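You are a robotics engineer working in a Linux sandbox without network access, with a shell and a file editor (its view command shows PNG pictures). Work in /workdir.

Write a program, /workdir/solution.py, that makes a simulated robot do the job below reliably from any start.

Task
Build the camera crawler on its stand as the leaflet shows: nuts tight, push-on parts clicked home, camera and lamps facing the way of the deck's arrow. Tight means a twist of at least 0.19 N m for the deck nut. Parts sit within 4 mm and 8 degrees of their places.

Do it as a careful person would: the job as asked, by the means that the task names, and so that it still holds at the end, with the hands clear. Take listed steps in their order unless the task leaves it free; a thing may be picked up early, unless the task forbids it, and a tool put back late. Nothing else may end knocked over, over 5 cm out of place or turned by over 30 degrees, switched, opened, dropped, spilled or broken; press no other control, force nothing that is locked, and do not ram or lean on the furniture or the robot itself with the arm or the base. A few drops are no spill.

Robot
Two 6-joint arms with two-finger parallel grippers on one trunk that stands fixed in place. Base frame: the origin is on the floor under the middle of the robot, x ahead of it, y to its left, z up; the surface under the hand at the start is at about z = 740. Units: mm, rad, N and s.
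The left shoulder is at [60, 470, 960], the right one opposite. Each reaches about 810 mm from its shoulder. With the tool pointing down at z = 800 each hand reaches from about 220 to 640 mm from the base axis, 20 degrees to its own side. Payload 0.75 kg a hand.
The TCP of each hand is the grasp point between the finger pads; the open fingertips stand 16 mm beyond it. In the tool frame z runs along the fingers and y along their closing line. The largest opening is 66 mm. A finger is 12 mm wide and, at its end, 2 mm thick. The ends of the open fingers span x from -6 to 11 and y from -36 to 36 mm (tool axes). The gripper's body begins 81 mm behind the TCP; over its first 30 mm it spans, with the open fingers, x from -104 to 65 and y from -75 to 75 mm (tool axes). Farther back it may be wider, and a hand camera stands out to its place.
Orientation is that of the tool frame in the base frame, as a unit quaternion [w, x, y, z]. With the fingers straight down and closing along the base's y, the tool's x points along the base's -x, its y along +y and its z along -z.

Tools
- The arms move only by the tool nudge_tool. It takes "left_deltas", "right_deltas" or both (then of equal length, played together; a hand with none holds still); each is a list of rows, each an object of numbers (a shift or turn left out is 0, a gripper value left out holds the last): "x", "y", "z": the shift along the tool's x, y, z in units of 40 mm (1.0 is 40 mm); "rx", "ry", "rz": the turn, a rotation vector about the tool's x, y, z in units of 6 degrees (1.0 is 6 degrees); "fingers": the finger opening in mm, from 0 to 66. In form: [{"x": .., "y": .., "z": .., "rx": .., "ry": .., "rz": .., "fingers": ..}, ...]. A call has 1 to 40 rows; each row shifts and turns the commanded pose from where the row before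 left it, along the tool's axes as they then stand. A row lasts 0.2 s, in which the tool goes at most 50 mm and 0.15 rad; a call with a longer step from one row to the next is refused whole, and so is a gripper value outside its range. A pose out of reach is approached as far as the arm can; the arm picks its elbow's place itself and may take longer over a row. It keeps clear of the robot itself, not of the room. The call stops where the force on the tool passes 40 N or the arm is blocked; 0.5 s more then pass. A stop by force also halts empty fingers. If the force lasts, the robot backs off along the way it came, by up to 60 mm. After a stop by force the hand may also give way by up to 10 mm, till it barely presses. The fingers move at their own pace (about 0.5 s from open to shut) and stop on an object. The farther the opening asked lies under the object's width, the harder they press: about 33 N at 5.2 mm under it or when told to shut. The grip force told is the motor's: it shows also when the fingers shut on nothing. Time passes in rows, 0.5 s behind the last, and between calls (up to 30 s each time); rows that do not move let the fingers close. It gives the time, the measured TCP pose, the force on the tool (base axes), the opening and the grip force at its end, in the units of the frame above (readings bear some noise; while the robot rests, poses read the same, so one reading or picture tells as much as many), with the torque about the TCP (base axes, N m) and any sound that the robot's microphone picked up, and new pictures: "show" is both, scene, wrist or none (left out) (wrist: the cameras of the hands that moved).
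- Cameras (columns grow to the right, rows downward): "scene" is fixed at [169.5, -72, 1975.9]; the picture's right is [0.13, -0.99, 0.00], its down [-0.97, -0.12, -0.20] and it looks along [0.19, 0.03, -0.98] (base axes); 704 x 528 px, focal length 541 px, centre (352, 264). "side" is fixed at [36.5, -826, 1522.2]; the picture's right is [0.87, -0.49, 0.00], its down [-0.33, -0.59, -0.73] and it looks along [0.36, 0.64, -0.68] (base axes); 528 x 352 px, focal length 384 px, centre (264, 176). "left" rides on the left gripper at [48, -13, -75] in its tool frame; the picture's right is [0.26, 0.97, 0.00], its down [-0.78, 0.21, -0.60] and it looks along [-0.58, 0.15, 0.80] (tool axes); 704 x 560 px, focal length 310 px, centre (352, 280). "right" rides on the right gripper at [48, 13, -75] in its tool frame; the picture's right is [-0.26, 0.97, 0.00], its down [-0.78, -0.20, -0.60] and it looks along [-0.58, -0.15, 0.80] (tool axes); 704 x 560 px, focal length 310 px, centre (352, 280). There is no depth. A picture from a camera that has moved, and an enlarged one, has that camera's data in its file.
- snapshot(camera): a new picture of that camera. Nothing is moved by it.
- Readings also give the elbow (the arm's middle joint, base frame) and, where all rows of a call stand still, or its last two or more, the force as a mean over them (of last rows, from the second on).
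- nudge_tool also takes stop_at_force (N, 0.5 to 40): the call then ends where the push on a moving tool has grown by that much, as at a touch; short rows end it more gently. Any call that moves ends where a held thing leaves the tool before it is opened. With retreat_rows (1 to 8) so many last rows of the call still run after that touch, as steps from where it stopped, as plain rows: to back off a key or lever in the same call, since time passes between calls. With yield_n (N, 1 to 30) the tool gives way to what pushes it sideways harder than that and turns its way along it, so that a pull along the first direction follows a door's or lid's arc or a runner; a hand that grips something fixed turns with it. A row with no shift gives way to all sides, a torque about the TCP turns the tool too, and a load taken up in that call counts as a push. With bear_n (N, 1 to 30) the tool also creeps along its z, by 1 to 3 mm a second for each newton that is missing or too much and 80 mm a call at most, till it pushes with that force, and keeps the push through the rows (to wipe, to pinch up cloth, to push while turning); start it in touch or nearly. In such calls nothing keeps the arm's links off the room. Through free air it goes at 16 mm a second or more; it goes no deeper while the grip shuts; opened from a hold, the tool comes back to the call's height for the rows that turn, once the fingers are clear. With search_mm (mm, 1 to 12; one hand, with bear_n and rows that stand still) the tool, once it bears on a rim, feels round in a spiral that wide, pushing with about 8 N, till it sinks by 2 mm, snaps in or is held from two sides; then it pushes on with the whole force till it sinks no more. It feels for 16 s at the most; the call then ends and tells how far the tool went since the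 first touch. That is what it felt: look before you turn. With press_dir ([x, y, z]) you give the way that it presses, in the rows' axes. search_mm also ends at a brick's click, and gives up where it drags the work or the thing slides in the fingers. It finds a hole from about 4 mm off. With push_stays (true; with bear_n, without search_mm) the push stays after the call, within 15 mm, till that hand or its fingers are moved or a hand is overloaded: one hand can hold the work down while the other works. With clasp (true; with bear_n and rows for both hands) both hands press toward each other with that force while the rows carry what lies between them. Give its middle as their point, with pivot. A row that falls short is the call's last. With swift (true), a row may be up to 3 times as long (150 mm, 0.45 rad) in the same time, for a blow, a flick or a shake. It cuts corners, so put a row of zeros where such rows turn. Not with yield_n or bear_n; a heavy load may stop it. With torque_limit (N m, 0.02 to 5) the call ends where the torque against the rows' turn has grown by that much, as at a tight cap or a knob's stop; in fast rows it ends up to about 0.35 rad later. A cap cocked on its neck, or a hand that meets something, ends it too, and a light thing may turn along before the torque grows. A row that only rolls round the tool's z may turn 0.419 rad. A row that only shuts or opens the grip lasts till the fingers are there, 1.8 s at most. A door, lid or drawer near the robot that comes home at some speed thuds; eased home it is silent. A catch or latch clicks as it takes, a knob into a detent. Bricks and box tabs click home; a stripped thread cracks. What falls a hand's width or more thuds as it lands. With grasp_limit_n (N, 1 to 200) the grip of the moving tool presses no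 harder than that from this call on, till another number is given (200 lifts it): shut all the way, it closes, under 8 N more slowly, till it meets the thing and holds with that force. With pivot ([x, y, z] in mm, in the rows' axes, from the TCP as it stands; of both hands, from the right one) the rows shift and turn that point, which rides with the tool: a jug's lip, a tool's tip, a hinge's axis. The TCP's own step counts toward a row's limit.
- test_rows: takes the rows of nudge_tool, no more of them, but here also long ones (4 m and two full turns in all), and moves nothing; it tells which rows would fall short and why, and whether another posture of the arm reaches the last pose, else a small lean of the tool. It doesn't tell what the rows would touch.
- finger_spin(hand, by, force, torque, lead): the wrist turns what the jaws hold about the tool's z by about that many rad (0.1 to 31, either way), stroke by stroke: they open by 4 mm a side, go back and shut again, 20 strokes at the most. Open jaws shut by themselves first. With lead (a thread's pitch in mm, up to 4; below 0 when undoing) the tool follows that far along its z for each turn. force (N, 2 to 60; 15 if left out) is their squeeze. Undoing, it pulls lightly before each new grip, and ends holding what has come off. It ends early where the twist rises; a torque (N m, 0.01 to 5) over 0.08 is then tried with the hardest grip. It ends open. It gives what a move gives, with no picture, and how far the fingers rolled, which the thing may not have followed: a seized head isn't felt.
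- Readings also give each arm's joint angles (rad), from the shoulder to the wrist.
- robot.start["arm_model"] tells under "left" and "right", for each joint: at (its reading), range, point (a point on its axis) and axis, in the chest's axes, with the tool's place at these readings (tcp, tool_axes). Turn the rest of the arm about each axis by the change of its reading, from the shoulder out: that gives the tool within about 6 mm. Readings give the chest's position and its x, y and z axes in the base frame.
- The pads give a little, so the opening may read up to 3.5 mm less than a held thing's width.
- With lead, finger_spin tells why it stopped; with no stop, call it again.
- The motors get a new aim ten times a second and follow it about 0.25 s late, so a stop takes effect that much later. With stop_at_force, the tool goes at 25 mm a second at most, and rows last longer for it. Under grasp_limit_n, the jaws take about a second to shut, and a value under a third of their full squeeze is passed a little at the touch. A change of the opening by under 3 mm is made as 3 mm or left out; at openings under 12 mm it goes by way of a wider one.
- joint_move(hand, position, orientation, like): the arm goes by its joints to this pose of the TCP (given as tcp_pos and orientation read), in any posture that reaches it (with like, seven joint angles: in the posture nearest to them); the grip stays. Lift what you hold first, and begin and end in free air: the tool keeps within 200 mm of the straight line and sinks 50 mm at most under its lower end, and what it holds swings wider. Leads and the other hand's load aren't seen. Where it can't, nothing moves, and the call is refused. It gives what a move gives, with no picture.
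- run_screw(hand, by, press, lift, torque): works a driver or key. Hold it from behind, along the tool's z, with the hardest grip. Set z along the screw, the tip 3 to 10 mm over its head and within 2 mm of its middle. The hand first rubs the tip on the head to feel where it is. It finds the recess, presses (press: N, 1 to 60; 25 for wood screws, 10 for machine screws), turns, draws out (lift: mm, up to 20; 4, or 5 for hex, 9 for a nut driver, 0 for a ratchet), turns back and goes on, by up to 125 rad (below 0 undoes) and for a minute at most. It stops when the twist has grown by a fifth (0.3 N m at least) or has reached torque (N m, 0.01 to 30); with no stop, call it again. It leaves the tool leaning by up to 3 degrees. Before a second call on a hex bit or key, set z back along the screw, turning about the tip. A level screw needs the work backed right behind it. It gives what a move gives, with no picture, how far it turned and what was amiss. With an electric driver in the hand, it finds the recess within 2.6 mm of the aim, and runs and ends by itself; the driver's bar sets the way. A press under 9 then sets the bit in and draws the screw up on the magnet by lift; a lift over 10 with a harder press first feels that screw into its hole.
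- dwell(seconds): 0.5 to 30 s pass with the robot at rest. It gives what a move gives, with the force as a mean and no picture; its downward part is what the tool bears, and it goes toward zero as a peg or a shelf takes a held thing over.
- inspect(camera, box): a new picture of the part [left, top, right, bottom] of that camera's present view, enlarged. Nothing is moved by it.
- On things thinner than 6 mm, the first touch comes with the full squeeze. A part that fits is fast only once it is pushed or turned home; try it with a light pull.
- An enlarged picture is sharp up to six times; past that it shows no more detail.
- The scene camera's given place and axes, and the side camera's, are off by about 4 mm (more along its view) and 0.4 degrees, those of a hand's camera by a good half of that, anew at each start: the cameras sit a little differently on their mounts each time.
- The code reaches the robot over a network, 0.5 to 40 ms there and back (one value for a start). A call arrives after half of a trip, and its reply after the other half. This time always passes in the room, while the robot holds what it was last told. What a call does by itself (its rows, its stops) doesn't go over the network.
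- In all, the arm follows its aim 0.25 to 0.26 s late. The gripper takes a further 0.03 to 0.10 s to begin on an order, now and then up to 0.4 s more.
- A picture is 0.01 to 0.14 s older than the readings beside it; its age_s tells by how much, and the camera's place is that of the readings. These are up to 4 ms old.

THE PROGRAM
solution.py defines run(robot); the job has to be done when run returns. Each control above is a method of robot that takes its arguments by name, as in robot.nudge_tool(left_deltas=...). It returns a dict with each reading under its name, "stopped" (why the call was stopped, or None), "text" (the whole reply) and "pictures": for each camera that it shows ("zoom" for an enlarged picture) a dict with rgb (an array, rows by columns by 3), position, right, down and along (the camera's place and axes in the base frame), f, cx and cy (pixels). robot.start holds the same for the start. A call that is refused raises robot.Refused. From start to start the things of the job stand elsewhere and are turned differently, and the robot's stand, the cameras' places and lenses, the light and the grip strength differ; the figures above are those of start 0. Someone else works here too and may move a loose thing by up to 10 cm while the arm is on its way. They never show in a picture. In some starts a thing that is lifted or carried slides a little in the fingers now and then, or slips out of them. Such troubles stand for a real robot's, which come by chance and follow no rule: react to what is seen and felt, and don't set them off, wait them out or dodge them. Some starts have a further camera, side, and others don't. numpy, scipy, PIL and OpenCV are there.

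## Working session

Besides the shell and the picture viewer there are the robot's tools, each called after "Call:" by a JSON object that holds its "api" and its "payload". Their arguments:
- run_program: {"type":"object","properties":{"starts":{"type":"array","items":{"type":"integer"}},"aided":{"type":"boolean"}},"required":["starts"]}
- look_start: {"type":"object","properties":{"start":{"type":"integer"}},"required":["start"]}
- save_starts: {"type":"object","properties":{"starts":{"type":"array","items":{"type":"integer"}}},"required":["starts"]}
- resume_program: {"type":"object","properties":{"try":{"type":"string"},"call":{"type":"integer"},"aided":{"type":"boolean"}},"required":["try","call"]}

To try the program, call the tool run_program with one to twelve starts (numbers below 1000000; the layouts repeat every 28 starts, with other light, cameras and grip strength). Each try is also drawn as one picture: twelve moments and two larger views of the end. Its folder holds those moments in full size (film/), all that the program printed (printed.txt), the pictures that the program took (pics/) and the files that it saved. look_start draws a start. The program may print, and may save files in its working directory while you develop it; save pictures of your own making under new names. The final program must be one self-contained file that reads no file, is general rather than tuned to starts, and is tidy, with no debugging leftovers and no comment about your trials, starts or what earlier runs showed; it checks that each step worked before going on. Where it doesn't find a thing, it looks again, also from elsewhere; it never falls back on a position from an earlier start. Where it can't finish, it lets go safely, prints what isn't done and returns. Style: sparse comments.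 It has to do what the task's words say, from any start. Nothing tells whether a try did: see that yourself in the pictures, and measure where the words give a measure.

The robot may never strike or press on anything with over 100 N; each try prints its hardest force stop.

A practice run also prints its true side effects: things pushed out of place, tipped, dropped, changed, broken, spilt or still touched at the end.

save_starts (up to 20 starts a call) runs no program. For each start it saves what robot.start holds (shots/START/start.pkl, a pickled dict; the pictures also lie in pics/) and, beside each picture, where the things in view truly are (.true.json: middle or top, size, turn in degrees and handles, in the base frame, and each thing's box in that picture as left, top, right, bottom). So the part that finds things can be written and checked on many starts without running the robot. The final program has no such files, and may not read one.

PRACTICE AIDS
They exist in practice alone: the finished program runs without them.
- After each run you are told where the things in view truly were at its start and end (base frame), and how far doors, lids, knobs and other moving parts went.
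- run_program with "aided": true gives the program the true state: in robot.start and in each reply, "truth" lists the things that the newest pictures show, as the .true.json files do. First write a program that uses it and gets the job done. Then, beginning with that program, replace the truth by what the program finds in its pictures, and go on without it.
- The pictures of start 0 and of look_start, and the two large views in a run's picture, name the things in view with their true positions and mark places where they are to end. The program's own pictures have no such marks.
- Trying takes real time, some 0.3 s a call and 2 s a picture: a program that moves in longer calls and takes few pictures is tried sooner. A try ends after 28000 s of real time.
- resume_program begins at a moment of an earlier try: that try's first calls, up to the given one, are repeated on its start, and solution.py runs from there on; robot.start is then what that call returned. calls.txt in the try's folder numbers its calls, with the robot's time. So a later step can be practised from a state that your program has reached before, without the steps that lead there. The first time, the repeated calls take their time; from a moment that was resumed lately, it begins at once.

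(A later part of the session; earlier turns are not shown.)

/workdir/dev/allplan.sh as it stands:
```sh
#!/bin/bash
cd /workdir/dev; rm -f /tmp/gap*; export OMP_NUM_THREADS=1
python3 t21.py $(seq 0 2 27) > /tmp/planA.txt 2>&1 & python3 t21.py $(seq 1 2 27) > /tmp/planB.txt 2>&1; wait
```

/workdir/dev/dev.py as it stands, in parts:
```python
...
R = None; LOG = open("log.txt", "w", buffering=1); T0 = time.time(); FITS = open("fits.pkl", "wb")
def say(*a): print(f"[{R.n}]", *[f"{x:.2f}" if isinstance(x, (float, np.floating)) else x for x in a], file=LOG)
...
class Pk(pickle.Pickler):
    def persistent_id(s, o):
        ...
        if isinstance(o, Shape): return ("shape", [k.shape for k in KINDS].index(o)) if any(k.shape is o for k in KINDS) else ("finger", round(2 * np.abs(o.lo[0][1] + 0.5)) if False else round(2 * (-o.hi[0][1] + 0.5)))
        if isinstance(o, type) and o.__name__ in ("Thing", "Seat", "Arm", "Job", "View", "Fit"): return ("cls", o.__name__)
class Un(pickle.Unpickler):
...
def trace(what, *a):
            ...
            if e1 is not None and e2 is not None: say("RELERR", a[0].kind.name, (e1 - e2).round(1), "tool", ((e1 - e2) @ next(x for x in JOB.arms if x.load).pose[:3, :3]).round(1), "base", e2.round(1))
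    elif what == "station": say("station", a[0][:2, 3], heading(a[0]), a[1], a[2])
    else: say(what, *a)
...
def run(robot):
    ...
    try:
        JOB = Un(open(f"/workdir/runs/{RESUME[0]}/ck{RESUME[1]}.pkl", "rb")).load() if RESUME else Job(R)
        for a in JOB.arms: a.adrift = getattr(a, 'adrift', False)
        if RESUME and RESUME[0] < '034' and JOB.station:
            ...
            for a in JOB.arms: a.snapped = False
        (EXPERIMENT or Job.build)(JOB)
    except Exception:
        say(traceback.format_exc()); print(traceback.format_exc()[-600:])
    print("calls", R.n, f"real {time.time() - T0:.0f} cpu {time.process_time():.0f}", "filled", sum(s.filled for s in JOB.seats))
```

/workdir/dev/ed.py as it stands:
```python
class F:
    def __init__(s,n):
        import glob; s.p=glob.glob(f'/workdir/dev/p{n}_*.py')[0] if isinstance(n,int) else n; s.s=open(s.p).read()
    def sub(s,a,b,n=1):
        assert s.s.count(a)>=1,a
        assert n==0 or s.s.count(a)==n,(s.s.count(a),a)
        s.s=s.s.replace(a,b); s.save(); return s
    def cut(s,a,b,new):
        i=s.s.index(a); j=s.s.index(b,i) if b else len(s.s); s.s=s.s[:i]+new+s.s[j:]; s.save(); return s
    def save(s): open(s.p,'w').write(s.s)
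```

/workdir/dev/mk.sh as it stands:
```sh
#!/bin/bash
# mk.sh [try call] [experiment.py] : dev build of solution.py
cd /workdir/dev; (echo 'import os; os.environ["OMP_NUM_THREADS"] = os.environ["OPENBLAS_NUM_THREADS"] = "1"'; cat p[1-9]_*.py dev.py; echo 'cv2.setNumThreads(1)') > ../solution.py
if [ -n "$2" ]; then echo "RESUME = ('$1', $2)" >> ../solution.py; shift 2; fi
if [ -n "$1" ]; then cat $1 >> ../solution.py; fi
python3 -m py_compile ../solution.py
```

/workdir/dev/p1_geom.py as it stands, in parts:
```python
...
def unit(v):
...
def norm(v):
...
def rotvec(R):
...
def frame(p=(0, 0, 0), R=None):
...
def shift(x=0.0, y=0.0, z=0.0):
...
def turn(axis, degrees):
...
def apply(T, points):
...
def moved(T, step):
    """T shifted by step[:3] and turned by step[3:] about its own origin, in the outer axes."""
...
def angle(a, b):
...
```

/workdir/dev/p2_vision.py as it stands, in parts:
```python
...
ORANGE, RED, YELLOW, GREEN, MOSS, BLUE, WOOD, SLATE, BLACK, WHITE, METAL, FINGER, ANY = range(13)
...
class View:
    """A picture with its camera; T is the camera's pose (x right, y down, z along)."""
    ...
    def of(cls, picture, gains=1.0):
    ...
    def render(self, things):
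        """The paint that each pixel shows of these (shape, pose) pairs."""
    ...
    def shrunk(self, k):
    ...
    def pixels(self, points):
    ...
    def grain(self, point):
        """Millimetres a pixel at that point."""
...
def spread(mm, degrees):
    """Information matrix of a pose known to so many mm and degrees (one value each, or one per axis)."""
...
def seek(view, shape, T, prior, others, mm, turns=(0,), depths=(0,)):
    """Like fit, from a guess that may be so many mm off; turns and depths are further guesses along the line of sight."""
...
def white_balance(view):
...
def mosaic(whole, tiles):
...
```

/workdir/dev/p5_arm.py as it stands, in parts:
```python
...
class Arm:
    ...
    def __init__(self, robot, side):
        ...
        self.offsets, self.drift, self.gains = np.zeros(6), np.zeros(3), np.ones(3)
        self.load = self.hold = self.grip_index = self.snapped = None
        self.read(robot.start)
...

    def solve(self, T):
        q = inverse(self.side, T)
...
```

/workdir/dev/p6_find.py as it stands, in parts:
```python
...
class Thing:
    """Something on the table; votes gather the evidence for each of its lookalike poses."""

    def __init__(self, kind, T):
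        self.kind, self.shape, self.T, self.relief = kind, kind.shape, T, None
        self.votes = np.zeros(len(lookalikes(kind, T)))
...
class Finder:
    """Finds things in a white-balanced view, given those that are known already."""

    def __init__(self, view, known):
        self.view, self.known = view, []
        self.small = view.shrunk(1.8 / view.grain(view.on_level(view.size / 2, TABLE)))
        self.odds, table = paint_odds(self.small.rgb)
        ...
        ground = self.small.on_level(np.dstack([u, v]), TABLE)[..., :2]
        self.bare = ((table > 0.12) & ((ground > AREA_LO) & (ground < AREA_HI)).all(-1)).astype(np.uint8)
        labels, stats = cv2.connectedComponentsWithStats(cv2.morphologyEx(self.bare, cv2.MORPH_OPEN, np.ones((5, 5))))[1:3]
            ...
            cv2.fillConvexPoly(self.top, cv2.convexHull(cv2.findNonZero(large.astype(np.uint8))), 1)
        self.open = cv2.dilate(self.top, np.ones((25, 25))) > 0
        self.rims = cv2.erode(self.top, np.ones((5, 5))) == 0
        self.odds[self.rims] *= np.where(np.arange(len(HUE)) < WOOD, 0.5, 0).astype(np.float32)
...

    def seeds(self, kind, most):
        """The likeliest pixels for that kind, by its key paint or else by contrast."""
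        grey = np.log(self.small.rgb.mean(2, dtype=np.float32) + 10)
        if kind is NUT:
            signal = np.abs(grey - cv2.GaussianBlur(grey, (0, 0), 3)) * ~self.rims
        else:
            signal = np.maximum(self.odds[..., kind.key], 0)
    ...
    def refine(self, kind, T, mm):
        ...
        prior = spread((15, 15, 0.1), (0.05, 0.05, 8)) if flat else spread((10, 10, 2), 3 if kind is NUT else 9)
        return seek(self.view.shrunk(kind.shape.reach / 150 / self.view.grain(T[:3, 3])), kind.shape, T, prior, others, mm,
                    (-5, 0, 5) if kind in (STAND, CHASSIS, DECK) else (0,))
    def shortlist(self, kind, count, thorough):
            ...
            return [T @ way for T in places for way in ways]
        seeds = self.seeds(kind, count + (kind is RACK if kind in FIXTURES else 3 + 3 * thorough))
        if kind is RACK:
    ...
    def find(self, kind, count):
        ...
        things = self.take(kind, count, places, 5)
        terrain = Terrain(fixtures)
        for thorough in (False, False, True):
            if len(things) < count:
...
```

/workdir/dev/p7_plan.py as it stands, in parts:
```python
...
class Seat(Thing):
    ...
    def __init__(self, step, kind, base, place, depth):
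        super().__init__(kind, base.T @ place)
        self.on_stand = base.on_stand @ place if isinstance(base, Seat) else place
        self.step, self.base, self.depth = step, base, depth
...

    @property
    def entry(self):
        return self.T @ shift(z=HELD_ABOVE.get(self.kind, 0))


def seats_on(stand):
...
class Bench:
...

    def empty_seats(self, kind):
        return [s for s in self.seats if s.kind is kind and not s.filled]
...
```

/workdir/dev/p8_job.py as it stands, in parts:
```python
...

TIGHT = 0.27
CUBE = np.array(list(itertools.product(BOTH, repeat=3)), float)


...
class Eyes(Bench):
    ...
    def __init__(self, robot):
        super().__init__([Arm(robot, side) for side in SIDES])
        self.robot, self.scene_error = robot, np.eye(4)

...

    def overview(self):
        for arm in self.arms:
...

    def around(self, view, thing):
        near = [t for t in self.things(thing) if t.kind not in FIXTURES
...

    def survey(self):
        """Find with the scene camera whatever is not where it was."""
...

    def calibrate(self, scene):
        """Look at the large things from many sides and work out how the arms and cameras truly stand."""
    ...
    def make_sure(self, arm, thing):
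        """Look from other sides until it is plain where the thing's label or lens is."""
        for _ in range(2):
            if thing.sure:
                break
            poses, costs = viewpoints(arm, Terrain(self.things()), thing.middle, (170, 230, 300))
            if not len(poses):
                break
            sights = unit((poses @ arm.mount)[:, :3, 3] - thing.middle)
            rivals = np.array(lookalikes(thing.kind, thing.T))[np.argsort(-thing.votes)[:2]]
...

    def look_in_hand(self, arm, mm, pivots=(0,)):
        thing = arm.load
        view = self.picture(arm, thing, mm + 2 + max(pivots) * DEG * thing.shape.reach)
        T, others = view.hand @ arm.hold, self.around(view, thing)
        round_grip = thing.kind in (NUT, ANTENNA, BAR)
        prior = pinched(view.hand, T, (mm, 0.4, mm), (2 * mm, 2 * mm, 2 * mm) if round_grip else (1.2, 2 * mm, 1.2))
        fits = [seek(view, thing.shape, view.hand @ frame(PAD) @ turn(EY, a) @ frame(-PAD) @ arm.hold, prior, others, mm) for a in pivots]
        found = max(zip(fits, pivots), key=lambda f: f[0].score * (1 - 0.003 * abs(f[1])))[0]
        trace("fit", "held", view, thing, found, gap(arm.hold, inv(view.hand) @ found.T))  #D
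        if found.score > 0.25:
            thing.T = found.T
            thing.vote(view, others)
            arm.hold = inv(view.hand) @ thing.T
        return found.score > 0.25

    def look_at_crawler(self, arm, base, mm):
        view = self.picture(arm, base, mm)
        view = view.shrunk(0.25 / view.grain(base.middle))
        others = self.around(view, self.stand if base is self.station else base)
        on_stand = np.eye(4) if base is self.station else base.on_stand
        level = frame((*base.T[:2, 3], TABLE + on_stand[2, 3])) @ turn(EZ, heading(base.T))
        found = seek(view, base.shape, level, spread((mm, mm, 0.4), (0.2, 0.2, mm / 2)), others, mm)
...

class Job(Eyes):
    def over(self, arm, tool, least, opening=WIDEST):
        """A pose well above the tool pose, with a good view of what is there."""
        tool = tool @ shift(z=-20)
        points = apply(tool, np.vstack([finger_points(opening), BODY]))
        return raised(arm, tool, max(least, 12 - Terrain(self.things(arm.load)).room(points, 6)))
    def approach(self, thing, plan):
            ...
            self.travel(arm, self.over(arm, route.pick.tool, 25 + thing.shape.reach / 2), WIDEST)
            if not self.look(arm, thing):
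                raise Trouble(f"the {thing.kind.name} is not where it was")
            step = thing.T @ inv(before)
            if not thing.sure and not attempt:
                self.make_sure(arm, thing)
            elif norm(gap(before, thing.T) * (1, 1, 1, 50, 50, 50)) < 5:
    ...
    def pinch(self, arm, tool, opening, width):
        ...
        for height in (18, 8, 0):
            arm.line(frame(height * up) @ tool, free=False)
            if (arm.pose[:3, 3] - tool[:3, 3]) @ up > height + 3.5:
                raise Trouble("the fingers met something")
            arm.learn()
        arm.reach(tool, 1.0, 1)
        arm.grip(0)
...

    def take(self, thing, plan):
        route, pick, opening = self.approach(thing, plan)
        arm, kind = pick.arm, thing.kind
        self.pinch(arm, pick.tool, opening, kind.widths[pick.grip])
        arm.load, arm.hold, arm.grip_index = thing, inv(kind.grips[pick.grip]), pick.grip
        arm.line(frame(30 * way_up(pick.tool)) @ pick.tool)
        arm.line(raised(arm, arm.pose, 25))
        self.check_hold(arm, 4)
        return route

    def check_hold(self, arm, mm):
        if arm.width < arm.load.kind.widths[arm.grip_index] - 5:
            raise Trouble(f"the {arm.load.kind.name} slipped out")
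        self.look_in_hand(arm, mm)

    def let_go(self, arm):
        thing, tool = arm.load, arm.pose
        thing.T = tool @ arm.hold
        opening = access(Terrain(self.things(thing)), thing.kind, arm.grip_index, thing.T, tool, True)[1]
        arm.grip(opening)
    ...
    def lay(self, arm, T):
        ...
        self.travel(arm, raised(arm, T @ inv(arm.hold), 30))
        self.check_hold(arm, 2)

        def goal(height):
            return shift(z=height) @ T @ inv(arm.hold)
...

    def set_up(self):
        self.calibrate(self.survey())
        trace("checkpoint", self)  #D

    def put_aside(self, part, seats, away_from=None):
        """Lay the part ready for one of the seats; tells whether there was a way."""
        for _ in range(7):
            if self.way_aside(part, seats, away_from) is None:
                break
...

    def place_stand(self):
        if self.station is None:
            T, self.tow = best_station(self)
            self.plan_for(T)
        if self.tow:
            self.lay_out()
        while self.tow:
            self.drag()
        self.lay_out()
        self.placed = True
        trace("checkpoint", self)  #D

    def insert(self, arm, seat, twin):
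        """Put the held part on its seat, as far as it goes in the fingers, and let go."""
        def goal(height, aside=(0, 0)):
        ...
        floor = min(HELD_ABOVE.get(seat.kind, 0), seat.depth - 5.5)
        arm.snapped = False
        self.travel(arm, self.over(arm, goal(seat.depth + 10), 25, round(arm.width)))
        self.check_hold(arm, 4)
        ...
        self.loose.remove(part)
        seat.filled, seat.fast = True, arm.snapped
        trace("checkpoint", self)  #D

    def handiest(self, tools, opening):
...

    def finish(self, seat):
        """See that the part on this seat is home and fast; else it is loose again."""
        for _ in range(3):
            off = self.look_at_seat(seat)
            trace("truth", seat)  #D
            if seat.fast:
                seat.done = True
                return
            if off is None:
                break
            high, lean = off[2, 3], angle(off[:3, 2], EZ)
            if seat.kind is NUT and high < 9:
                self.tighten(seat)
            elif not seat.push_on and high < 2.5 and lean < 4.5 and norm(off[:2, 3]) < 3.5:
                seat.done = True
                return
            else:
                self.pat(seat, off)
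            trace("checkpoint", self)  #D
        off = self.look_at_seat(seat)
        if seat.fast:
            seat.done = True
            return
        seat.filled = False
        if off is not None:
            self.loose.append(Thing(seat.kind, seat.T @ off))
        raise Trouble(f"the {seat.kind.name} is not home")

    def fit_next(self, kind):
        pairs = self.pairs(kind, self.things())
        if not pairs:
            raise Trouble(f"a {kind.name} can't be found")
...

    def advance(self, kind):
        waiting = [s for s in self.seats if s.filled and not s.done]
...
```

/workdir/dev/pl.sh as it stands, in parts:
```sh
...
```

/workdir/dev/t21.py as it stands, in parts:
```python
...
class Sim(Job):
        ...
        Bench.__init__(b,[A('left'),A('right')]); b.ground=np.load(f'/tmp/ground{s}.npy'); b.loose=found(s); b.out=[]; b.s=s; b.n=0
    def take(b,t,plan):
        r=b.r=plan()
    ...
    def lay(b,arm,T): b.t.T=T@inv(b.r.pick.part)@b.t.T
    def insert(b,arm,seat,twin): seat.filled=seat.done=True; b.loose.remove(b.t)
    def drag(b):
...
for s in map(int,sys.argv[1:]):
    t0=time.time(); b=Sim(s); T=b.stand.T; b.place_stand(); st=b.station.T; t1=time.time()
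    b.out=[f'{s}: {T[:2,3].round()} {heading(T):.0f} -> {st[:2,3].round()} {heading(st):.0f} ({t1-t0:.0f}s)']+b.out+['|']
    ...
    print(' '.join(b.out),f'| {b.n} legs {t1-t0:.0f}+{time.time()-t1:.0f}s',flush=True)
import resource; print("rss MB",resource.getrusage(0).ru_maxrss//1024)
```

```bash
cd /workdir/dev; sleep 200; ./pl.sh | tail -10; python3 - <<'E'
from ed import F
f=F(6)
f.sub('''    """Finds things in a white-balanced view, given those that are known already."""

    def __init__(self, view, known):
        self.view, self.known = view, []
''','''    """Finds things in a white-balanced view, given those that are known already and points where there are none."""

    def __init__(self, view, known, ghosts=()):
        self.view, self.known = view, []
''')
f.sub('''        self.open = cv2.dilate(self.top, np.ones((25, 25))) > 0
''','''        self.open = (cv2.dilate(self.top, np.ones((25, 25))) > 0) & (self.small.render(view.hidden) == ANY)
        for point in ghosts:
            self.open &= np.linalg.norm(np.dstack([u, v]) - self.small.pixels(point), axis=2) > 14
''')
f.sub('''    def seeds(self, kind, most):''','''    def reopen(self):
        """Search also where the known things don't look as they should."""
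        paints = self.small.render([(t.shape, t.T) for t in self.known if t.kind not in FIXTURES] + self.view.hidden)
        odd = (paints < METAL) & (np.take_along_axis(self.odds, np.minimum(paints, METAL)[..., None], 2)[..., 0] < 0)
        odd = cv2.dilate(cv2.morphologyEx(odd.astype(np.uint8), cv2.MORPH_OPEN, np.ones((4, 4))), np.ones((9, 9))) > 0
        self.open, self.rims = self.open | odd, self.rims & ~odd

    def seeds(self, kind, most):''')
f.sub('''        if kind is NUT:
            signal = np.abs(grey - cv2.GaussianBlur(grey, (0, 0), 3)) * ~self.rims
''','''        if kind is NUT:
            signal = np.abs(grey - cv2.GaussianBlur(grey, (0, 0), 3)) * ~self.rims * self.within_reach
''')
f.sub('''        self.bare = (''','''        self.within_reach = np.min([np.linalg.norm(ground - shoulder(side)[:2], axis=2) for side in SIDES], 0) < 770
        self.bare = (''')
f.sub('''        return seek(self.view.shrunk(kind.shape.reach / 150 / self.view.grain(T[:3, 3])), kind.shape, T, prior, others, mm,''',
'''        return seek(self.view.shrunk(kind.shape.reach / 150 / self.view.grain(T[:3, 3])), kind.shape, T, prior, others + self.view.hidden, mm,''')
f.sub('''        terrain = Terrain(fixtures)
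        for thorough''','''        terrain = Terrain([t for t in self.known if t.kind in (*FIXTURES, STAND) or t.on_stand is not None])
        for thorough''')
f.sub('''    """Something on the table; votes gather the evidence for each of its lookalike poses."""
''','''    """Something on the table; votes gather the evidence for each of its lookalike poses."""

    on_stand = None
''')
f.sub("        seeds = self.seeds(kind, count + (kind is RACK if kind in FIXTURES else 3 + 3 * thorough))","        seeds = self.seeds(kind, count + (kind is RACK if kind in FIXTURES else 3 + 3 * thorough))")
f=F(7)
f.sub("base.on_stand @ place if isinstance(base, Seat) else place","place if base.on_stand is None else base.on_stand @ place")
f.sub('''    def empty_seats(''','''    def missing(self, kind):
        return kind.count - sum(t.kind is kind for t in self.things())

    def empty_seats(''')

f=F(8)
f.sub("self.robot, self.scene_error = robot, np.eye(4)","self.robot, self.scene_error, self.ghosts = robot, np.eye(4), []")
f.cut("    def overview(","    def around(",'''    def enlarged(self, camera, whole, zoom):
        """The camera's view of the table, put together from enlarged pictures."""
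        uv = whole.pixels(np.array([(x, y, TABLE) for x, y in grid(range(240, 801, 20), range(-620, 861, 20))]))
        uv, size, tiles = uv[((uv > 0) & (uv < whole.size)).all(1)], whole.size / zoom, []
        lo, hi = uv.min(0), np.maximum(uv.max(0), uv.min(0) + size)
        for corner in grid(*(np.linspace(a, b - s, int(np.ceil((b - a) / s))) for a, b, s in zip(lo, hi, size))):
            corner = np.minimum(corner, whole.size - size)
            if ((uv > corner) & (uv < corner + size)).all(1).sum() > 10:
                box = [float(x) for x in np.r_[corner, corner + size]]
                tiles.append(View.of(self.robot.inspect(camera=camera, box=box)["pictures"]["zoom"]))
        view = mosaic(whole, tiles)
        view.hidden = whole.hidden
        return view

    def overview(self):
        for arm in self.arms:
            self.park(arm)
        picture = self.robot.snapshot(camera="scene")["pictures"]["scene"]
        view = self.enlarged("scene", View.of(picture, white_balance(View.of(picture))), 3)
        view.T = view.T @ self.scene_error
        return view

    def close_views(self):
        """Views from the hands, down on the places where things were last missed and then on the rest of the table."""
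        for point in self.ghosts[:-3:-1] + [np.array([x, y, TABLE]) for y in (-150, 150, -450, 450, 700) for x in (380, 600)]:
            choices = []
            for arm in self.arms:
                poses, costs = viewpoints(arm, Terrain(self.things()), point, (260, 320))
                costs = costs - 12 * unit((poses @ arm.mount)[:, :3, 3] - point)[:, 2] + 5 * (poses @ arm.mount)[:, 2, 2]
                choices += [(cost, arm, pose) for cost, pose in zip(costs, poses)]
            if choices:
                _, arm, pose = min(choices, key=lambda c: c[0])
                self.travel(arm, pose, WIDEST)
                yield self.enlarged(arm.side, arm.picture(), 2)

''')
f.cut("    def survey(","    def calibrate(",'''    def stays(self, view, thing):
        found = seek(view, thing.shape, thing.T, spread(3, 2), self.around(view, thing), 4)
        trace("fit", "stays", view, thing, found)  #D
        return found.score > (0.5 if thing.kind is NUT else 0.35) and norm(gap(found.T, thing.T) * (1, 1, 1, 40, 40, 40)) < 6

    def search(self, view, ghosts=()):
        """Look in the view for all that is missing."""
        finder = Finder(view, self.things(), ghosts)
        for again in (False, True):
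            for kind in KINDS:
                for thing in finder.find(kind, self.missing(kind)) if self.missing(kind) > 0 else ():
                    thing.vote(view)
                    self.loose.append(thing)
            if again or not self.seats:
                break
            finder.reopen()
        trace("survey", view, self)  #D
        return finder

    def follow_crawler(self, view):
        """Find the crawler again, if it was moved."""
        base = [s for s in self.seats if s.filled and s.kind in (CHASSIS, DECK)][-1]
        if not self.stays(view, base):
            riders = [t for t in self.things(base) if t.on_stand is not None]

            def tried(T, turns):
                others = [(t.shape, T @ inv(base.T) @ t.T) for t in riders]
                return seek(view.shrunk(2), base.shape, T, spread((30, 30, 0.3), (0.2, 0.2, 15)), others, 22, turns)

            rough = max((tried(shift(x, y) @ base.T, (0, -10, 10)) for x, y in grid(*[range(-90, 91, 30)] * 2)), key=lambda f: f.score)
            found = tried(rough.T, (0,))
            trace("fit", "crawler", view, base, found)  #D
            if found.score > 0.35 and found.score > 1.2 * tried(base.T, (0,)).score:
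                self.move_crawler(found.T @ inv(base.on_stand))

    def survey(self):
        """Find with the scene camera whatever is not where it was; gives its view."""
        view, building = self.overview(), any(s.filled for s in self.seats)
        if building:
            self.follow_crawler(view)
        self.loose = [t for t in self.loose if t.kind in FIXTURES or t.kind is STAND and building or self.stays(view, t)]
        if self.missing(STAND):
            self.station, self.seats, self.tow = None, [], None
        finder = self.search(view, self.ghosts[-4:])
        if self.ground is None:
            self.ground = finder.ground()
        return view

    def look_about(self, kinds):
        """Look from the hands for things of these kinds, as long as any are missing."""
        views = self.close_views()
        while any(map(self.missing, kinds)) and (view := next(views, None)):
            self.search(view)

''')
f.sub('''        on_stand = np.eye(4) if base is self.station else base.on_stand
''','''        on_stand = np.eye(4) if base.on_stand is None else base.on_stand
''')
f.cut("    def look_in_hand(","    def look_at_crawler(",'''    def look_in_hand(self, arm, mm, pivots=(0,)):
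        """Measure how the thing sits in the fingers; if it looks amiss, search farther."""
        thing = arm.load
        view = self.picture(arm, thing, mm + 2 + max(pivots) * DEG * thing.shape.reach)
        T, others = view.hand @ arm.hold, self.around(view, thing)
        round_grip = thing.kind in (NUT, ANTENNA, BAR)
        prior = pinched(view.hand, T, (mm, 0.4, mm), (2 * mm, 2 * mm, 2 * mm) if round_grip else (1.2, 2 * mm, 1.2))
        fits = [seek(view, thing.shape, view.hand @ frame(PAD) @ turn(EY, a) @ frame(-PAD) @ arm.hold, prior, others, mm) for a in pivots]
        found = max(zip(fits, pivots), key=lambda f: f[0].score * (1 - 0.003 * abs(f[1])))[0]
        trace("fit", "held", view, thing, found, gap(arm.hold, inv(view.hand) @ found.T))  #D
        if found.score < 0.7 * arm.plainness and mm < 9:
            return self.look_in_hand(arm, 9, (0, -10, 10, -22, 22))
        if found.score > 0.25:
            thing.T, arm.plainness = found.T, found.score
            thing.vote(view, others)
            arm.hold = inv(view.hand) @ thing.T

''')
f.sub('''            if not self.look(arm, thing):
                raise Trouble(f"the {thing.kind.name} is not where it was")
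''','''            if not self.look(arm, thing):
                self.loose.remove(thing)
                self.ghosts.append(thing.middle)
                raise Trouble(f"the {thing.kind.name} is not where it was")
''')
f.sub('''            arm.line(frame(height * up) @ tool, free=False)
            if (arm.pose[:3, 3] - tool[:3, 3]) @ up > height + 3.5:
                raise Trouble("the fingers met something")
            arm.learn()
''','''            for _ in range(2):
                arm.line(frame(height * up) @ tool)
                if (arm.pose[:3, 3] - tool[:3, 3]) @ up < height + 3.5:
                    break
            else:
                raise Trouble("the fingers met something")
''')
f.cut("    def take(","    def let_go(",'''    def take(self, thing, plan):
        route, pick, opening = self.approach(thing, plan)
        arm, kind = pick.arm, thing.kind
        self.last_hold = kind, pick.hold
        self.pinch(arm, pick.tool, opening, kind.widths[pick.grip])
        arm.load, arm.pick, arm.hold, arm.plainness = thing, pick, inv(kind.grips[pick.grip]), 0.45
        arm.line(frame(30 * way_up(pick.tool)) @ pick.tool)
        arm.line(raised(arm, arm.pose, 25))
        self.check_hold(arm, 4)
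        return route

    def check_hold(self, arm, mm):
        if not arm.holding:
            raise Trouble(f"the {arm.load.kind.name} slipped out")
        self.look_in_hand(arm, mm)
        if norm(rotvec(arm.hold @ arm.load.kind.grips[arm.pick.grip])) > 1.2:
            raise Trouble(f"the {arm.load.kind.name} is held the wrong way round")

''')
f.sub("thing.kind, arm.grip_index, thing.T","thing.kind, arm.pick.grip, thing.T")
f.sub('''        self.check_hold(arm, 2)

        def goal(height):''','''        if not arm.holding:
            raise Trouble(f"the {thing.kind.name} slipped out")
        self.look_in_hand(arm, 3)

        def goal(height):''')
f.cut("    def set_up(","    def put_aside(",'''    def set_up(self):
        view = self.survey()
        if self.missing(STAND) or self.missing(RACK) + self.missing(BOARD) > 1:
            raise Trouble("the stand and the kit can't be found")
        self.calibrate(view)
        self.calibrated = True

''')
f.cut("    def place_stand(","    def insert(",'''    def place_stand(self):
        if self.station is None:
            self.look_about(KINDS[3:])
            T, self.tow = best_station(self)
            self.plan_for(T)
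            self.laid_out = False
        elif not self.laid_out:
            self.lay_out()
            self.laid_out = True
        else:
            self.drag()
            self.laid_out = bool(self.tow)

''')
f.sub('''        arm.snapped = False
        self.travel(arm, self.over(arm, goal(seat.depth + 10)''','''        arm.snapped, self.target = False, seat
        self.travel(arm, self.over(arm, goal(seat.depth + 10)''')
f.sub('''        seat.filled, seat.fast = True, arm.snapped
        trace("checkpoint", self)  #D
''','''        seat.filled, seat.fast, self.target = True, arm.snapped, None
''')
f.cut("    def finish(","    def fit_next(",'''    def finish(self, seat):
        """See that the part on this seat is home and fast; else it is loose again."""
        off = None
        for attempt in range(4):
            if not seat.fast:
                off = self.look_at_seat(seat)
            trace("truth", seat)  #D
            home = off is not None and off[2, 3] < 2.5 and angle(off[:3, 2], EZ) < 4.5 and norm(off[:2, 3]) < 3.5
            if seat.fast or home and not seat.push_on and seat.kind is not NUT:
                seat.done = True
                return
            if off is None or attempt == 3:
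                break
            if seat.kind is NUT and off[2, 3] < 9:
                self.tighten(seat)
            else:
                self.pat(seat, off)
            trace("checkpoint", self)  #D
        seat.filled = False
        if off is None:
            self.ghosts.append(seat.middle + 100 * EZ)
        else:
            self.loose.append(Thing(seat.kind, seat.T @ off))
        raise Trouble(f"the {seat.kind.name} is not home")

''')
f.sub('''        pairs = self.pairs(kind, self.things())
''','''        self.look_about([kind])
        pairs = self.pairs(kind, self.things())
''')
f.cut("    def advance(",None,'''    def advance(self):
        """Do the next thing that is due."""
        if not self.calibrated:
            return self.set_up()
        if self.station is None or self.tow or not self.laid_out:
            return self.place_stand()
        seat = next(s for s in self.seats if not s.done)
        waiting = [s for s in self.seats if s.filled and not s.done]
        strays = [t for t in self.parts if t.kind is not seat.kind and self.in_the_way(t, 0)]
        if waiting:
            self.finish(waiting[0])
        elif not strays or not self.put_aside(strays[0], self.empty_seats(strays[0].kind)):
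            self.fit_next(seat.kind)

    def place_for(self, arm):
        """Where the held thing can be laid down as it is held; best where it came from."""
        thing, terrain = arm.load, Terrain(self.things(arm.load))
        places = free_places(self.arms, thing.kind, Terrain(self.things(thing) + self.seats), self.ground)
        back = [] if self.in_the_way(Thing(thing.kind, arm.pick.part), 0) else lookalikes(thing.kind, arm.pick.part)
        parts = np.concatenate([np.reshape(back, (-1, 4, 4)), (np.reshape(places, (-1, 1, 4, 4)) @ thing.kind.twins).reshape(-1, 4, 4)])
        tools = parts @ inv(arm.hold)
        costs = strain(arm, tools, 30) + 3 * (np.arange(len(parts)) >= len(back))
        for i in np.argsort(costs)[:np.isfinite(costs).sum()]:
            if crowding(terrain, tools[i], arm.width + 8) < 4:
                return parts[i]
        T = arm.pick.tool @ arm.hold
        return shift(z=-terrain.room(apply(T, thing.shape.skin))) @ T

    def empty_hands(self):
        """Put down what is held and get the hands clear."""
        for arm in self.arms:
            if arm.load and not arm.holding:
                self.loose.remove(arm.load)
                arm.load.T, thing, arm.load = arm.pose @ arm.hold, arm.load, None
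                if self.target and norm((thing.middle - self.target.middle)[:2]) < 20:
                    self.target.filled = True
            if arm.load:
                arm.line(raised(arm, arm.pose, 30))
                self.look_in_hand(arm, 6)
                self.lay(arm, self.place_for(arm))
            elif arm.miss(parked(arm.side)) > 40:
                arm.grip(min(arm.width + 8, WIDEST))
                self.withdraw(arm)
        self.target = None

    def doubt(self):
        """Have the parts that merely lie on their seats, and aren't covered, looked at again."""
        covered = any(s.filled and s.kind is DECK for s in self.seats)
        for seat in self.seats:
            if seat.kind in (BUMPER, BAR) or seat.kind in (WHEEL, BATTERY) and not covered:
                seat.done = False

    def build(self):
        failures, most, troubled, checked = 0, 0, False, False
        for _ in range(160):
            done = sum(s.done for s in self.seats)
            if done > most:
                failures, most = 0, done
            if self.seats and done == len(self.seats):
                if checked:
                    return
                checked = True
                self.doubt()
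            try:
                if troubled:
                    self.empty_hands()
                    self.survey()
                troubled = False
                self.advance()
                trace("checkpoint", self)  #D
            except (Trouble, self.robot.Refused) as trouble:
                trace("trouble", trouble)  #D
                failures, troubled = failures + 1, True
                if failures > PATIENCE:
                    raise
                if self.last_hold:
                    self.shunned[self.last_hold[0]][self.last_hold[1]] += 2
                if failures % 4 == 3:
                    self.doubt()
        raise Trouble("it takes too many steps")
''')
f.sub('''class Job(Eyes):
''','''class Job(Eyes):
    calibrated = laid_out = False
    target = last_hold = None

''')
f.sub("TIGHT = 0.27\n","TIGHT = 0.27\nPATIENCE = 8\n")
f=F(5)
f.sub("self.load = self.hold = self.grip_index = self.snapped = None","self.load = self.hold = self.pick = self.plainness = self.snapped = None")
f.sub('''    def solve(self, T):''','''    @property
    def holding(self):
        return self.width > self.load.kind.widths[self.pick.grip] - 6

    def solve(self, T):''')
f=F('dev.py')
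f.sub('"Job", "View", "Fit")','"Job", "View", "Fit", "Option")')
f.cut("        for a in JOB.arms: a.adrift = getattr","        (EXPERIMENT or","""        if RESUME and RESUME[0] < '035':
            JOB.calibrated = JOB.laid_out = True; JOB.ghosts = []; JOB.shunned = Bench(JOB.arms).shunned
""")
f.sub('''    print("calls", R.n,''','''    import resource
    print("rss", resource.getrusage(0).ru_maxrss // 1024, "done", sum(s.done for s in JOB.seats), "calls", R.n,''')
f.sub('''    elif what == "station"''','''    elif what == "trouble": say("TROUBLE", a[0], "@", [x.name for x in traceback.extract_tb(a[0].__traceback__)][1:])
    elif what == "station"''')
f=F('t21.py')
f.sub("b.place_stand(); st=","b.look_about=lambda k:None\n    while b.station is None or b.tow or not b.laid_out: b.place_stand()\n    st=")
E
grep -n "grip_index" p*.py; ./mk.sh; python3 t21.py 1 | tail -2
```

```text
18: [494. 206.] 31 -> [353. 117.] 62  26 legs 34+17s
19: [500.  32.] 72 -> [393.  34.] 49  28 legs 37+14s
20: [519. -25.] -1 -> [409. -49.] -16  26 legs 32+15s
21: [552. 109.] 166 -> [395.  60.] 38  30 legs 44+15s
22: [572. -81.] 50 -> [386. -68.] -62  25 legs 30+18s
23: [616. 164.] 172 -> [446.  58.] 56  33 legs 52+16s
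24: [504. 157.] -1 -> [384.  72.] -1  25 legs 35+17s
25: [524. 137.] 23 -> [366.  36.] 180  NOROUTE(deck nut [849. 344. 752.] r1 take inf) 22 legs 30+15s
26: [551.  81.] 54 -> [394.  66.] 44  NOCLEAR bumper 29 legs 44+15s
27: [599. 149.] 87 -> [390.  63.] 61  27 legs 36+13s
1: [461.  38.] 2 -> [347. -52.] -178 (27s) lamR0/0* decR0/0* > | chaL14/15 wheR0/0 wheR0/0 wheR15/15 wheR4/30 batL15/15 bumR0/0 bumR0/0 decL13/15 decR0/0 decR15/15 recL30/30 masR39/60 lamR30/60 lamR45/45 antR0/0 antR15/15 rolR0/0 rolR0/0 | 21 legs 27+13s
rss MB 355
```

```bash
cd /workdir
cat dev/brief.sh; (while true; do free -m | awk '/Mem/{print $3}'; sleep 20; done > /tmp/mem.txt 2>&1 &) ; sleep 1
```

```text
#!/bin/bash
# brief.sh run [from] [to] [regex]
awk -v a=${2:-0} -v b=${3:-99999} '{n=substr($1,2)+0; if ($1 !~ /^\[/ || (n>=a && n<=b)) print}' /workdir/runs/$1*/log.txt | grep -E "${4:-say (hover|felt|seen|push)|TEXT|fit seated|trouble|Error|File}" | sed -E 's/nudge_tool the (right|left) tool went since the first touch//; s/stopped in row [0-9]+ \((right|left) hand\)//; s/ say / /; s/it sank and bears again, or is held from two sides CMD=MEAS/SANK/; s/ +/ /g; s/ F \[[^]]*\] w [0-9.]+ t [0-9]+//; s/ at \[.*//' | cut -c1-${5:-150}
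```

Call:
{"api": "run_program", "payload": {"starts": [1009,1013,1020,1028], "aided": true}}

```text
start 1009: the program ran to its end; ended at 1212 s after 812 calls; force stops 0; side effects: none; picture: runs/035_start1009/film.png
truly, at the start (base frame, mm): work stand middle [453.0, 37.0, 768.0], turned -178.0 degrees; crawler chassis middle [398.0, 450.0, 779.0], turned -162.0 degrees; drive wheel unit middle [581.0, -318.0, 787.0], turned -23.0 degrees; drive wheel unit middle [479.0, -289.0, 787.0], turned -90.0 degrees; drive wheel unit middle [569.0, -201.0, 787.0], turned -90.0 degrees; drive wheel unit middle [425.0, -494.0, 768.0], turned 2.0 degrees; battery pack middle [376.0, 254.0, 762.0], turned -86.0 degrees; crawler bumper middle [295.0, -328.0, 759.0], turned 173.0 degrees; crawler bumper middle [520.0, -510.0, 750.0], turned 147.0 degrees; crawler deck middle [506.0, 239.0, 765.0], turned 122.0 degrees; roll bar middle [467.0, -363.0, 799.0], turned 0.0 degrees; roll bar middle [467.0, -409.0, 799.0], turned 0.0 degrees; radio receiver middle [316.0, 310.0, 761.0], turned 84.0 degrees; mast camera middle [624.0, -434.0, 769.0], turned -50.0 degrees; deck nut middle [546.0, -73.0, 752.0], turned 67.0 degrees; deck nut middle [359.0, -110.0, 752.0], turned -58.0 degrees
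truly, at the end (base frame, mm): work stand middle [366.0, -42.0, 768.0], turned 175.0 degrees; crawler chassis middle [366.0, -41.0, 816.0], turned -5.0 degrees; drive wheel unit middle [293.0, 7.0, 810.0], turned 175.0 degrees; drive wheel unit middle [448.0, -7.0, 810.0], turned 175.0 degrees; drive wheel unit middle [285.0, -74.0, 810.0], turned -5.0 degrees; drive wheel unit middle [440.0, -89.0, 810.0], turned -5.0 degrees; battery pack middle [366.0, -41.0, 813.0], turned 175.0 degrees; crawler bumper middle [255.0, -33.0, 826.0], turned 175.0 degrees; crawler bumper middle [254.0, -31.0, 806.0], turned 175.0 degrees; crawler deck middle [506.0, 239.0, 765.0], turned 122.0 degrees; roll bar middle [467.0, -363.0, 799.0], turned 0.0 degrees; roll bar middle [467.0, -409.0, 799.0], turned 0.0 degrees; radio receiver middle [316.0, 310.0, 761.0], turned 84.0 degrees; mast camera middle [547.0, 377.0, 769.0], turned 149.0 degrees; deck nut middle [546.0, -73.0, 752.0], turned 67.0 degrees; deck nut middle [311.0, -196.0, 761.0], turned -39.0 degrees
Traceback (most recent call last):
  File "solution.py", line 2614, in run
    (EXPERIMENT or Job.build)(JOB)
    ~~~~~~~~~~~~~~~~~~~~~~~~~^^^^^
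  File "solution.py", line 2530, in build
    self.advance()
    ~~~~~~~~~~~~^^
  File "solution.py", line 2474, in advance
    self.fit_next(seat.kind)
    ~~~~~~~~~~~~~^^^^^^^^^^^
  File "solution.py", line 2452, in fit_next
    raise Trouble(f"a {kind.name} can't be found")
<run_path>.Trouble: a bumper can't be found

rss 390 done 7 calls 812 real 843 cpu 248 filled 7

start 1013: the program ran to its end; ended at 333 s after 142 calls; force stops 0; side effects: none; picture: runs/035_start1013/film.png
truly, at the start (base frame, mm): work stand middle [520.0, 20.0, 768.0], turned -90.0 degrees; crawler chassis middle [462.0, 469.0, 776.0], turned -1.0 degrees; drive wheel unit middle [515.0, -137.0, 768.0], turned 93.0 degrees; drive wheel unit middle [529.0, -289.0, 787.0], turned -90.0 degrees; drive wheel unit middle [623.0, -40.0, 768.0], turned 7.0 degrees; drive wheel unit middle [619.0, -289.0, 787.0], turned -90.0 degrees; battery pack middle [426.0, 244.0, 762.0], turned -91.0 degrees; crawler bumper middle [304.0, -408.0, 750.0], turned 173.0 degrees; crawler bumper middle [413.0, -530.0, 750.0], turned 79.0 degrees; crawler deck middle [563.0, 241.0, 769.0], turned -1.0 degrees; roll bar middle [517.0, -363.0, 799.0], turned 0.0 degrees; roll bar middle [517.0, -409.0, 799.0], turned 0.0 degrees; radio receiver middle [305.0, 410.0, 752.0], turned -174.0 degrees; mast camera middle [674.0, -404.0, 760.0], turned 110.0 degrees; deck nut middle [418.0, -15.0, 752.0], turned -63.0 degrees; deck nut middle [409.0, 45.0, 752.0], turned -128.0 degrees
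truly, at the end (base frame, mm): work stand middle [520.0, 20.0, 768.0], turned -90.0 degrees; crawler chassis middle [462.0, 469.0, 776.0], turned -1.0 degrees; drive wheel unit middle [515.0, -137.0, 768.0], turned 93.0 degrees; drive wheel unit middle [529.0, -289.0, 787.0], turned -90.0 degrees; drive wheel unit middle [622.0, -39.0, 768.0], turned 14.0 degrees; drive wheel unit middle [619.0, -289.0, 787.0], turned -90.0 degrees; battery pack middle [426.0, 244.0, 762.0], turned -91.0 degrees; crawler bumper middle [304.0, -408.0, 750.0], turned 173.0 degrees; crawler bumper middle [413.0, -530.0, 750.0], turned 79.0 degrees; crawler deck middle [563.0, 241.0, 769.0], turned -1.0 degrees; roll bar middle [517.0, -363.0, 799.0], turned 0.0 degrees; roll bar middle [517.0, -409.0, 799.0], turned 0.0 degrees; radio receiver middle [305.0, 410.0, 752.0], turned -174.0 degrees; mast camera middle [674.0, -404.0, 760.0], turned 110.0 degrees; deck nut middle [302.0, -196.0, 752.0], turned -68.0 degrees; deck nut middle [500.0, 355.0, 761.0], turned -83.0 degrees
.empty_hands()
    ~~~~~~~~~~~~~~~~^^
  File "solution.py", line 2504, in empty_hands
    self.withdraw(arm)
    ~~~~~~~~~~~~~^^^^^
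  File "solution.py", line 2207, in withdraw
    arm.line(frame(height * way_up(tool)) @ tool)
    ~~~~~~~~^^^^^^^^^^^^^^^^^^^^^^^^^^^^^^^^^^^^^
  File "solution.py", line 919, in line
    self.follow([self.solve(moved(start, step * (i + 1) / n)) for i in range(n)], **options)
                 ~~~~~~~~~~^^^^^^^^^^^^^^^^^^^^^^^^^^^^^^^^^^
  File "solution.py", line 831, in solve
    raise Trouble("a pose is out of reach")
<run_path>.Trouble: a pose is out of reach

rss 415 done 0 calls 142 real 240 cpu 91 filled 0

start 1020: the program ran to its end; ended at 2311 s after 1507 calls; force stops 0; side effects: crawler bumper on the floor; picture: runs/035_start1020/film.png
truly, at the start (base frame, mm): work stand middle [515.0, 44.0, 768.0], turned 174.0 degrees; crawler chassis middle [512.0, 469.0, 779.0], turned -111.0 degrees; drive wheel unit middle [479.0, -151.0, 787.0], turned -90.0 degrees; drive wheel unit middle [479.0, -239.0, 787.0], turned -90.0 degrees; drive wheel unit middle [569.0, -151.0, 787.0], turned -90.0 degrees; drive wheel unit middle [569.0, -239.0, 787.0], turned -90.0 degrees; battery pack middle [356.0, 345.0, 762.0], turned -98.0 degrees; crawler bumper middle [325.0, 57.0, 750.0], turned 95.0 degrees; crawler bumper middle [660.0, -437.0, 750.0], turned 85.0 degrees; crawler deck middle [500.0, 257.0, 769.0], turned -13.0 degrees; roll bar middle [467.0, -313.0, 799.0], turned 0.0 degrees; roll bar middle [467.0, -359.0, 799.0], turned 0.0 degrees; radio receiver middle [352.0, 168.0, 752.0], turned -91.0 degrees; mast camera middle [360.0, -429.0, 759.0], turned -162.0 degrees; deck nut middle [313.0, 5.0, 752.0], turned 124.0 degrees; deck nut middle [388.0, -311.0, 761.0], turned 70.0 degrees
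truly, at the end (base frame, mm): work stand middle [300.0, -47.0, 768.0], turned 179.0 degrees; crawler chassis middle [300.0, -48.0, 816.0], turned 179.0 degrees; drive wheel unit middle [222.0, -5.0, 810.0], turned 179.0 degrees; drive wheel unit middle [221.0, -87.0, 810.0], turned -1.0 degrees; drive wheel unit middle [377.0, -91.0, 810.0], turned -1.0 degrees; drive wheel unit middle [379.0, -8.0, 810.0], turned 179.0 degrees; battery pack middle [299.0, -48.0, 813.0], turned -1.0 degrees; crawler bumper middle [193.0, 59.0, 11.0], turned -80.0 degrees; crawler bumper middle [413.0, -50.0, 806.0], turned 179.0 degrees; crawler deck middle [500.0, 257.0, 769.0], turned -13.0 degrees; roll bar middle [467.0, -313.0, 799.0], turned 0.0 degrees; roll bar middle [467.0, -359.0, 799.0], turned 0.0 degrees; radio receiver middle [352.0, 168.0, 752.0], turned -91.0 degrees; mast camera middle [382.0, 574.0, 760.0], turned 120.0 degrees; deck nut middle [320.0, -169.0, 761.0], turned 112.0 degrees; deck nut middle [388.0, -311.0, 761.0], turned 70.0 degrees
Traceback (most recent call last):
  File "solution.py", line 2614, in run
    (EXPERIMENT or Job.build)(JOB)
    ~~~~~~~~~~~~~~~~~~~~~~~~~^^^^^
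  File "solution.py", line 2530, in build
    self.advance()
    ~~~~~~~~~~~~^^
  File "solution.py", line 2474, in advance
    self.fit_next(seat.kind)
    ~~~~~~~~~~~~~^^^^^^^^^^^
  File "solution.py", line 2452, in fit_next
    raise Trouble(f"a {kind.name} can't be found")
<run_path>.Trouble: a bumper can't be found

rss 402 done 7 calls 1507 real 1801 cpu 618 filled 7

start 1028: the program ran to its end; ended at 2322 s after 1271 calls; force stops 0; side effects: none; picture: runs/035_start1028/film.png
truly, at the start (base frame, mm): work stand middle [511.0, -26.0, 768.0], turned 179.0 degrees; crawler chassis middle [441.0, 458.0, 779.0], turned 77.0 degrees; drive wheel unit middle [505.0, -125.0, 771.0], turned 12.0 degrees; drive wheel unit middle [529.0, -289.0, 787.0], turned -90.0 degrees; drive wheel unit middle [619.0, -201.0, 787.0], turned -90.0 degrees; drive wheel unit middle [634.0, -318.0, 787.0], turned 45.0 degrees; battery pack middle [408.0, 257.0, 762.0], turned -93.0 degrees; crawler bumper middle [383.0, -359.0, 759.0], turned -90.0 degrees; crawler bumper middle [458.0, -501.0, 750.0], turned -128.0 degrees; crawler deck middle [545.0, 250.0, 769.0], turned -3.0 degrees; roll bar middle [517.0, -363.0, 799.0], turned 0.0 degrees; roll bar middle [517.0, -409.0, 799.0], turned 0.0 degrees; radio receiver middle [321.0, 289.0, 761.0], turned 21.0 degrees; mast camera middle [673.0, -447.0, 760.0], turned 5.0 degrees; deck nut middle [299.0, -404.0, 752.0], turned 10.0 degrees; deck nut middle [351.0, -80.0, 752.0], turned -53.0 degrees
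truly, at the end (base frame, mm): work stand middle [392.0, -39.0, 768.0], turned 166.0 degrees; crawler chassis middle [392.0, -39.0, 816.0], turned -14.0 degrees; drive wheel unit middle [307.0, -60.0, 810.0], turned -14.0 degrees; drive wheel unit middle [326.0, 19.0, 810.0], turned 166.0 degrees; drive wheel unit middle [458.0, -97.0, 810.0], turned -14.0 degrees; drive wheel unit middle [478.0, -18.0, 810.0], turned 166.0 degrees; battery pack middle [392.0, -39.0, 813.0], turned -13.0 degrees; crawler bumper middle [282.0, -12.0, 806.0], turned -14.0 degrees; crawler bumper middle [502.0, -66.0, 806.0], turned 167.0 degrees; crawler deck middle [391.0, -39.0, 841.0], turned -13.0 degrees; roll bar middle [517.0, -363.0, 799.0], turned 0.0 degrees; roll bar middle [517.0, -409.0, 799.0], turned 0.0 degrees; radio receiver middle [310.0, -20.0, 846.0], turned -14.0 degrees; mast camera middle [395.0, -40.0, 875.0], turned -13.0 degrees; deck nut middle [343.0, -27.0, 846.0], turned -59.0 degrees; deck nut middle [440.0, -51.0, 846.0], turned -98.0 degrees
tion.py", line 2530, in build
    self.advance()
    ~~~~~~~~~~~~^^
  File "solution.py", line 2474, in advance
    self.fit_next(seat.kind)
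    ~~~~~~~~~~~~~^^^^^^^^^^^
  File "solution.py", line 2456, in fit_next
    route = self.take(part, lambda: self.routes([part], [seat], self.things())[0][0])
  File "solution.py", line 2179, in take
    route, pick, opening = self.approach(thing, plan)
                           ~~~~~~~~~~~~~^^^^^^^^^^^^^
  File "solution.py", line 2158, in approach
    raise Trouble(f"the {thing.kind.name} can't be got at")
<run_path>.Trouble: the lamp can't be got at

rss 392 done 13 calls 1271 real 1448 cpu 241 filled 13
```

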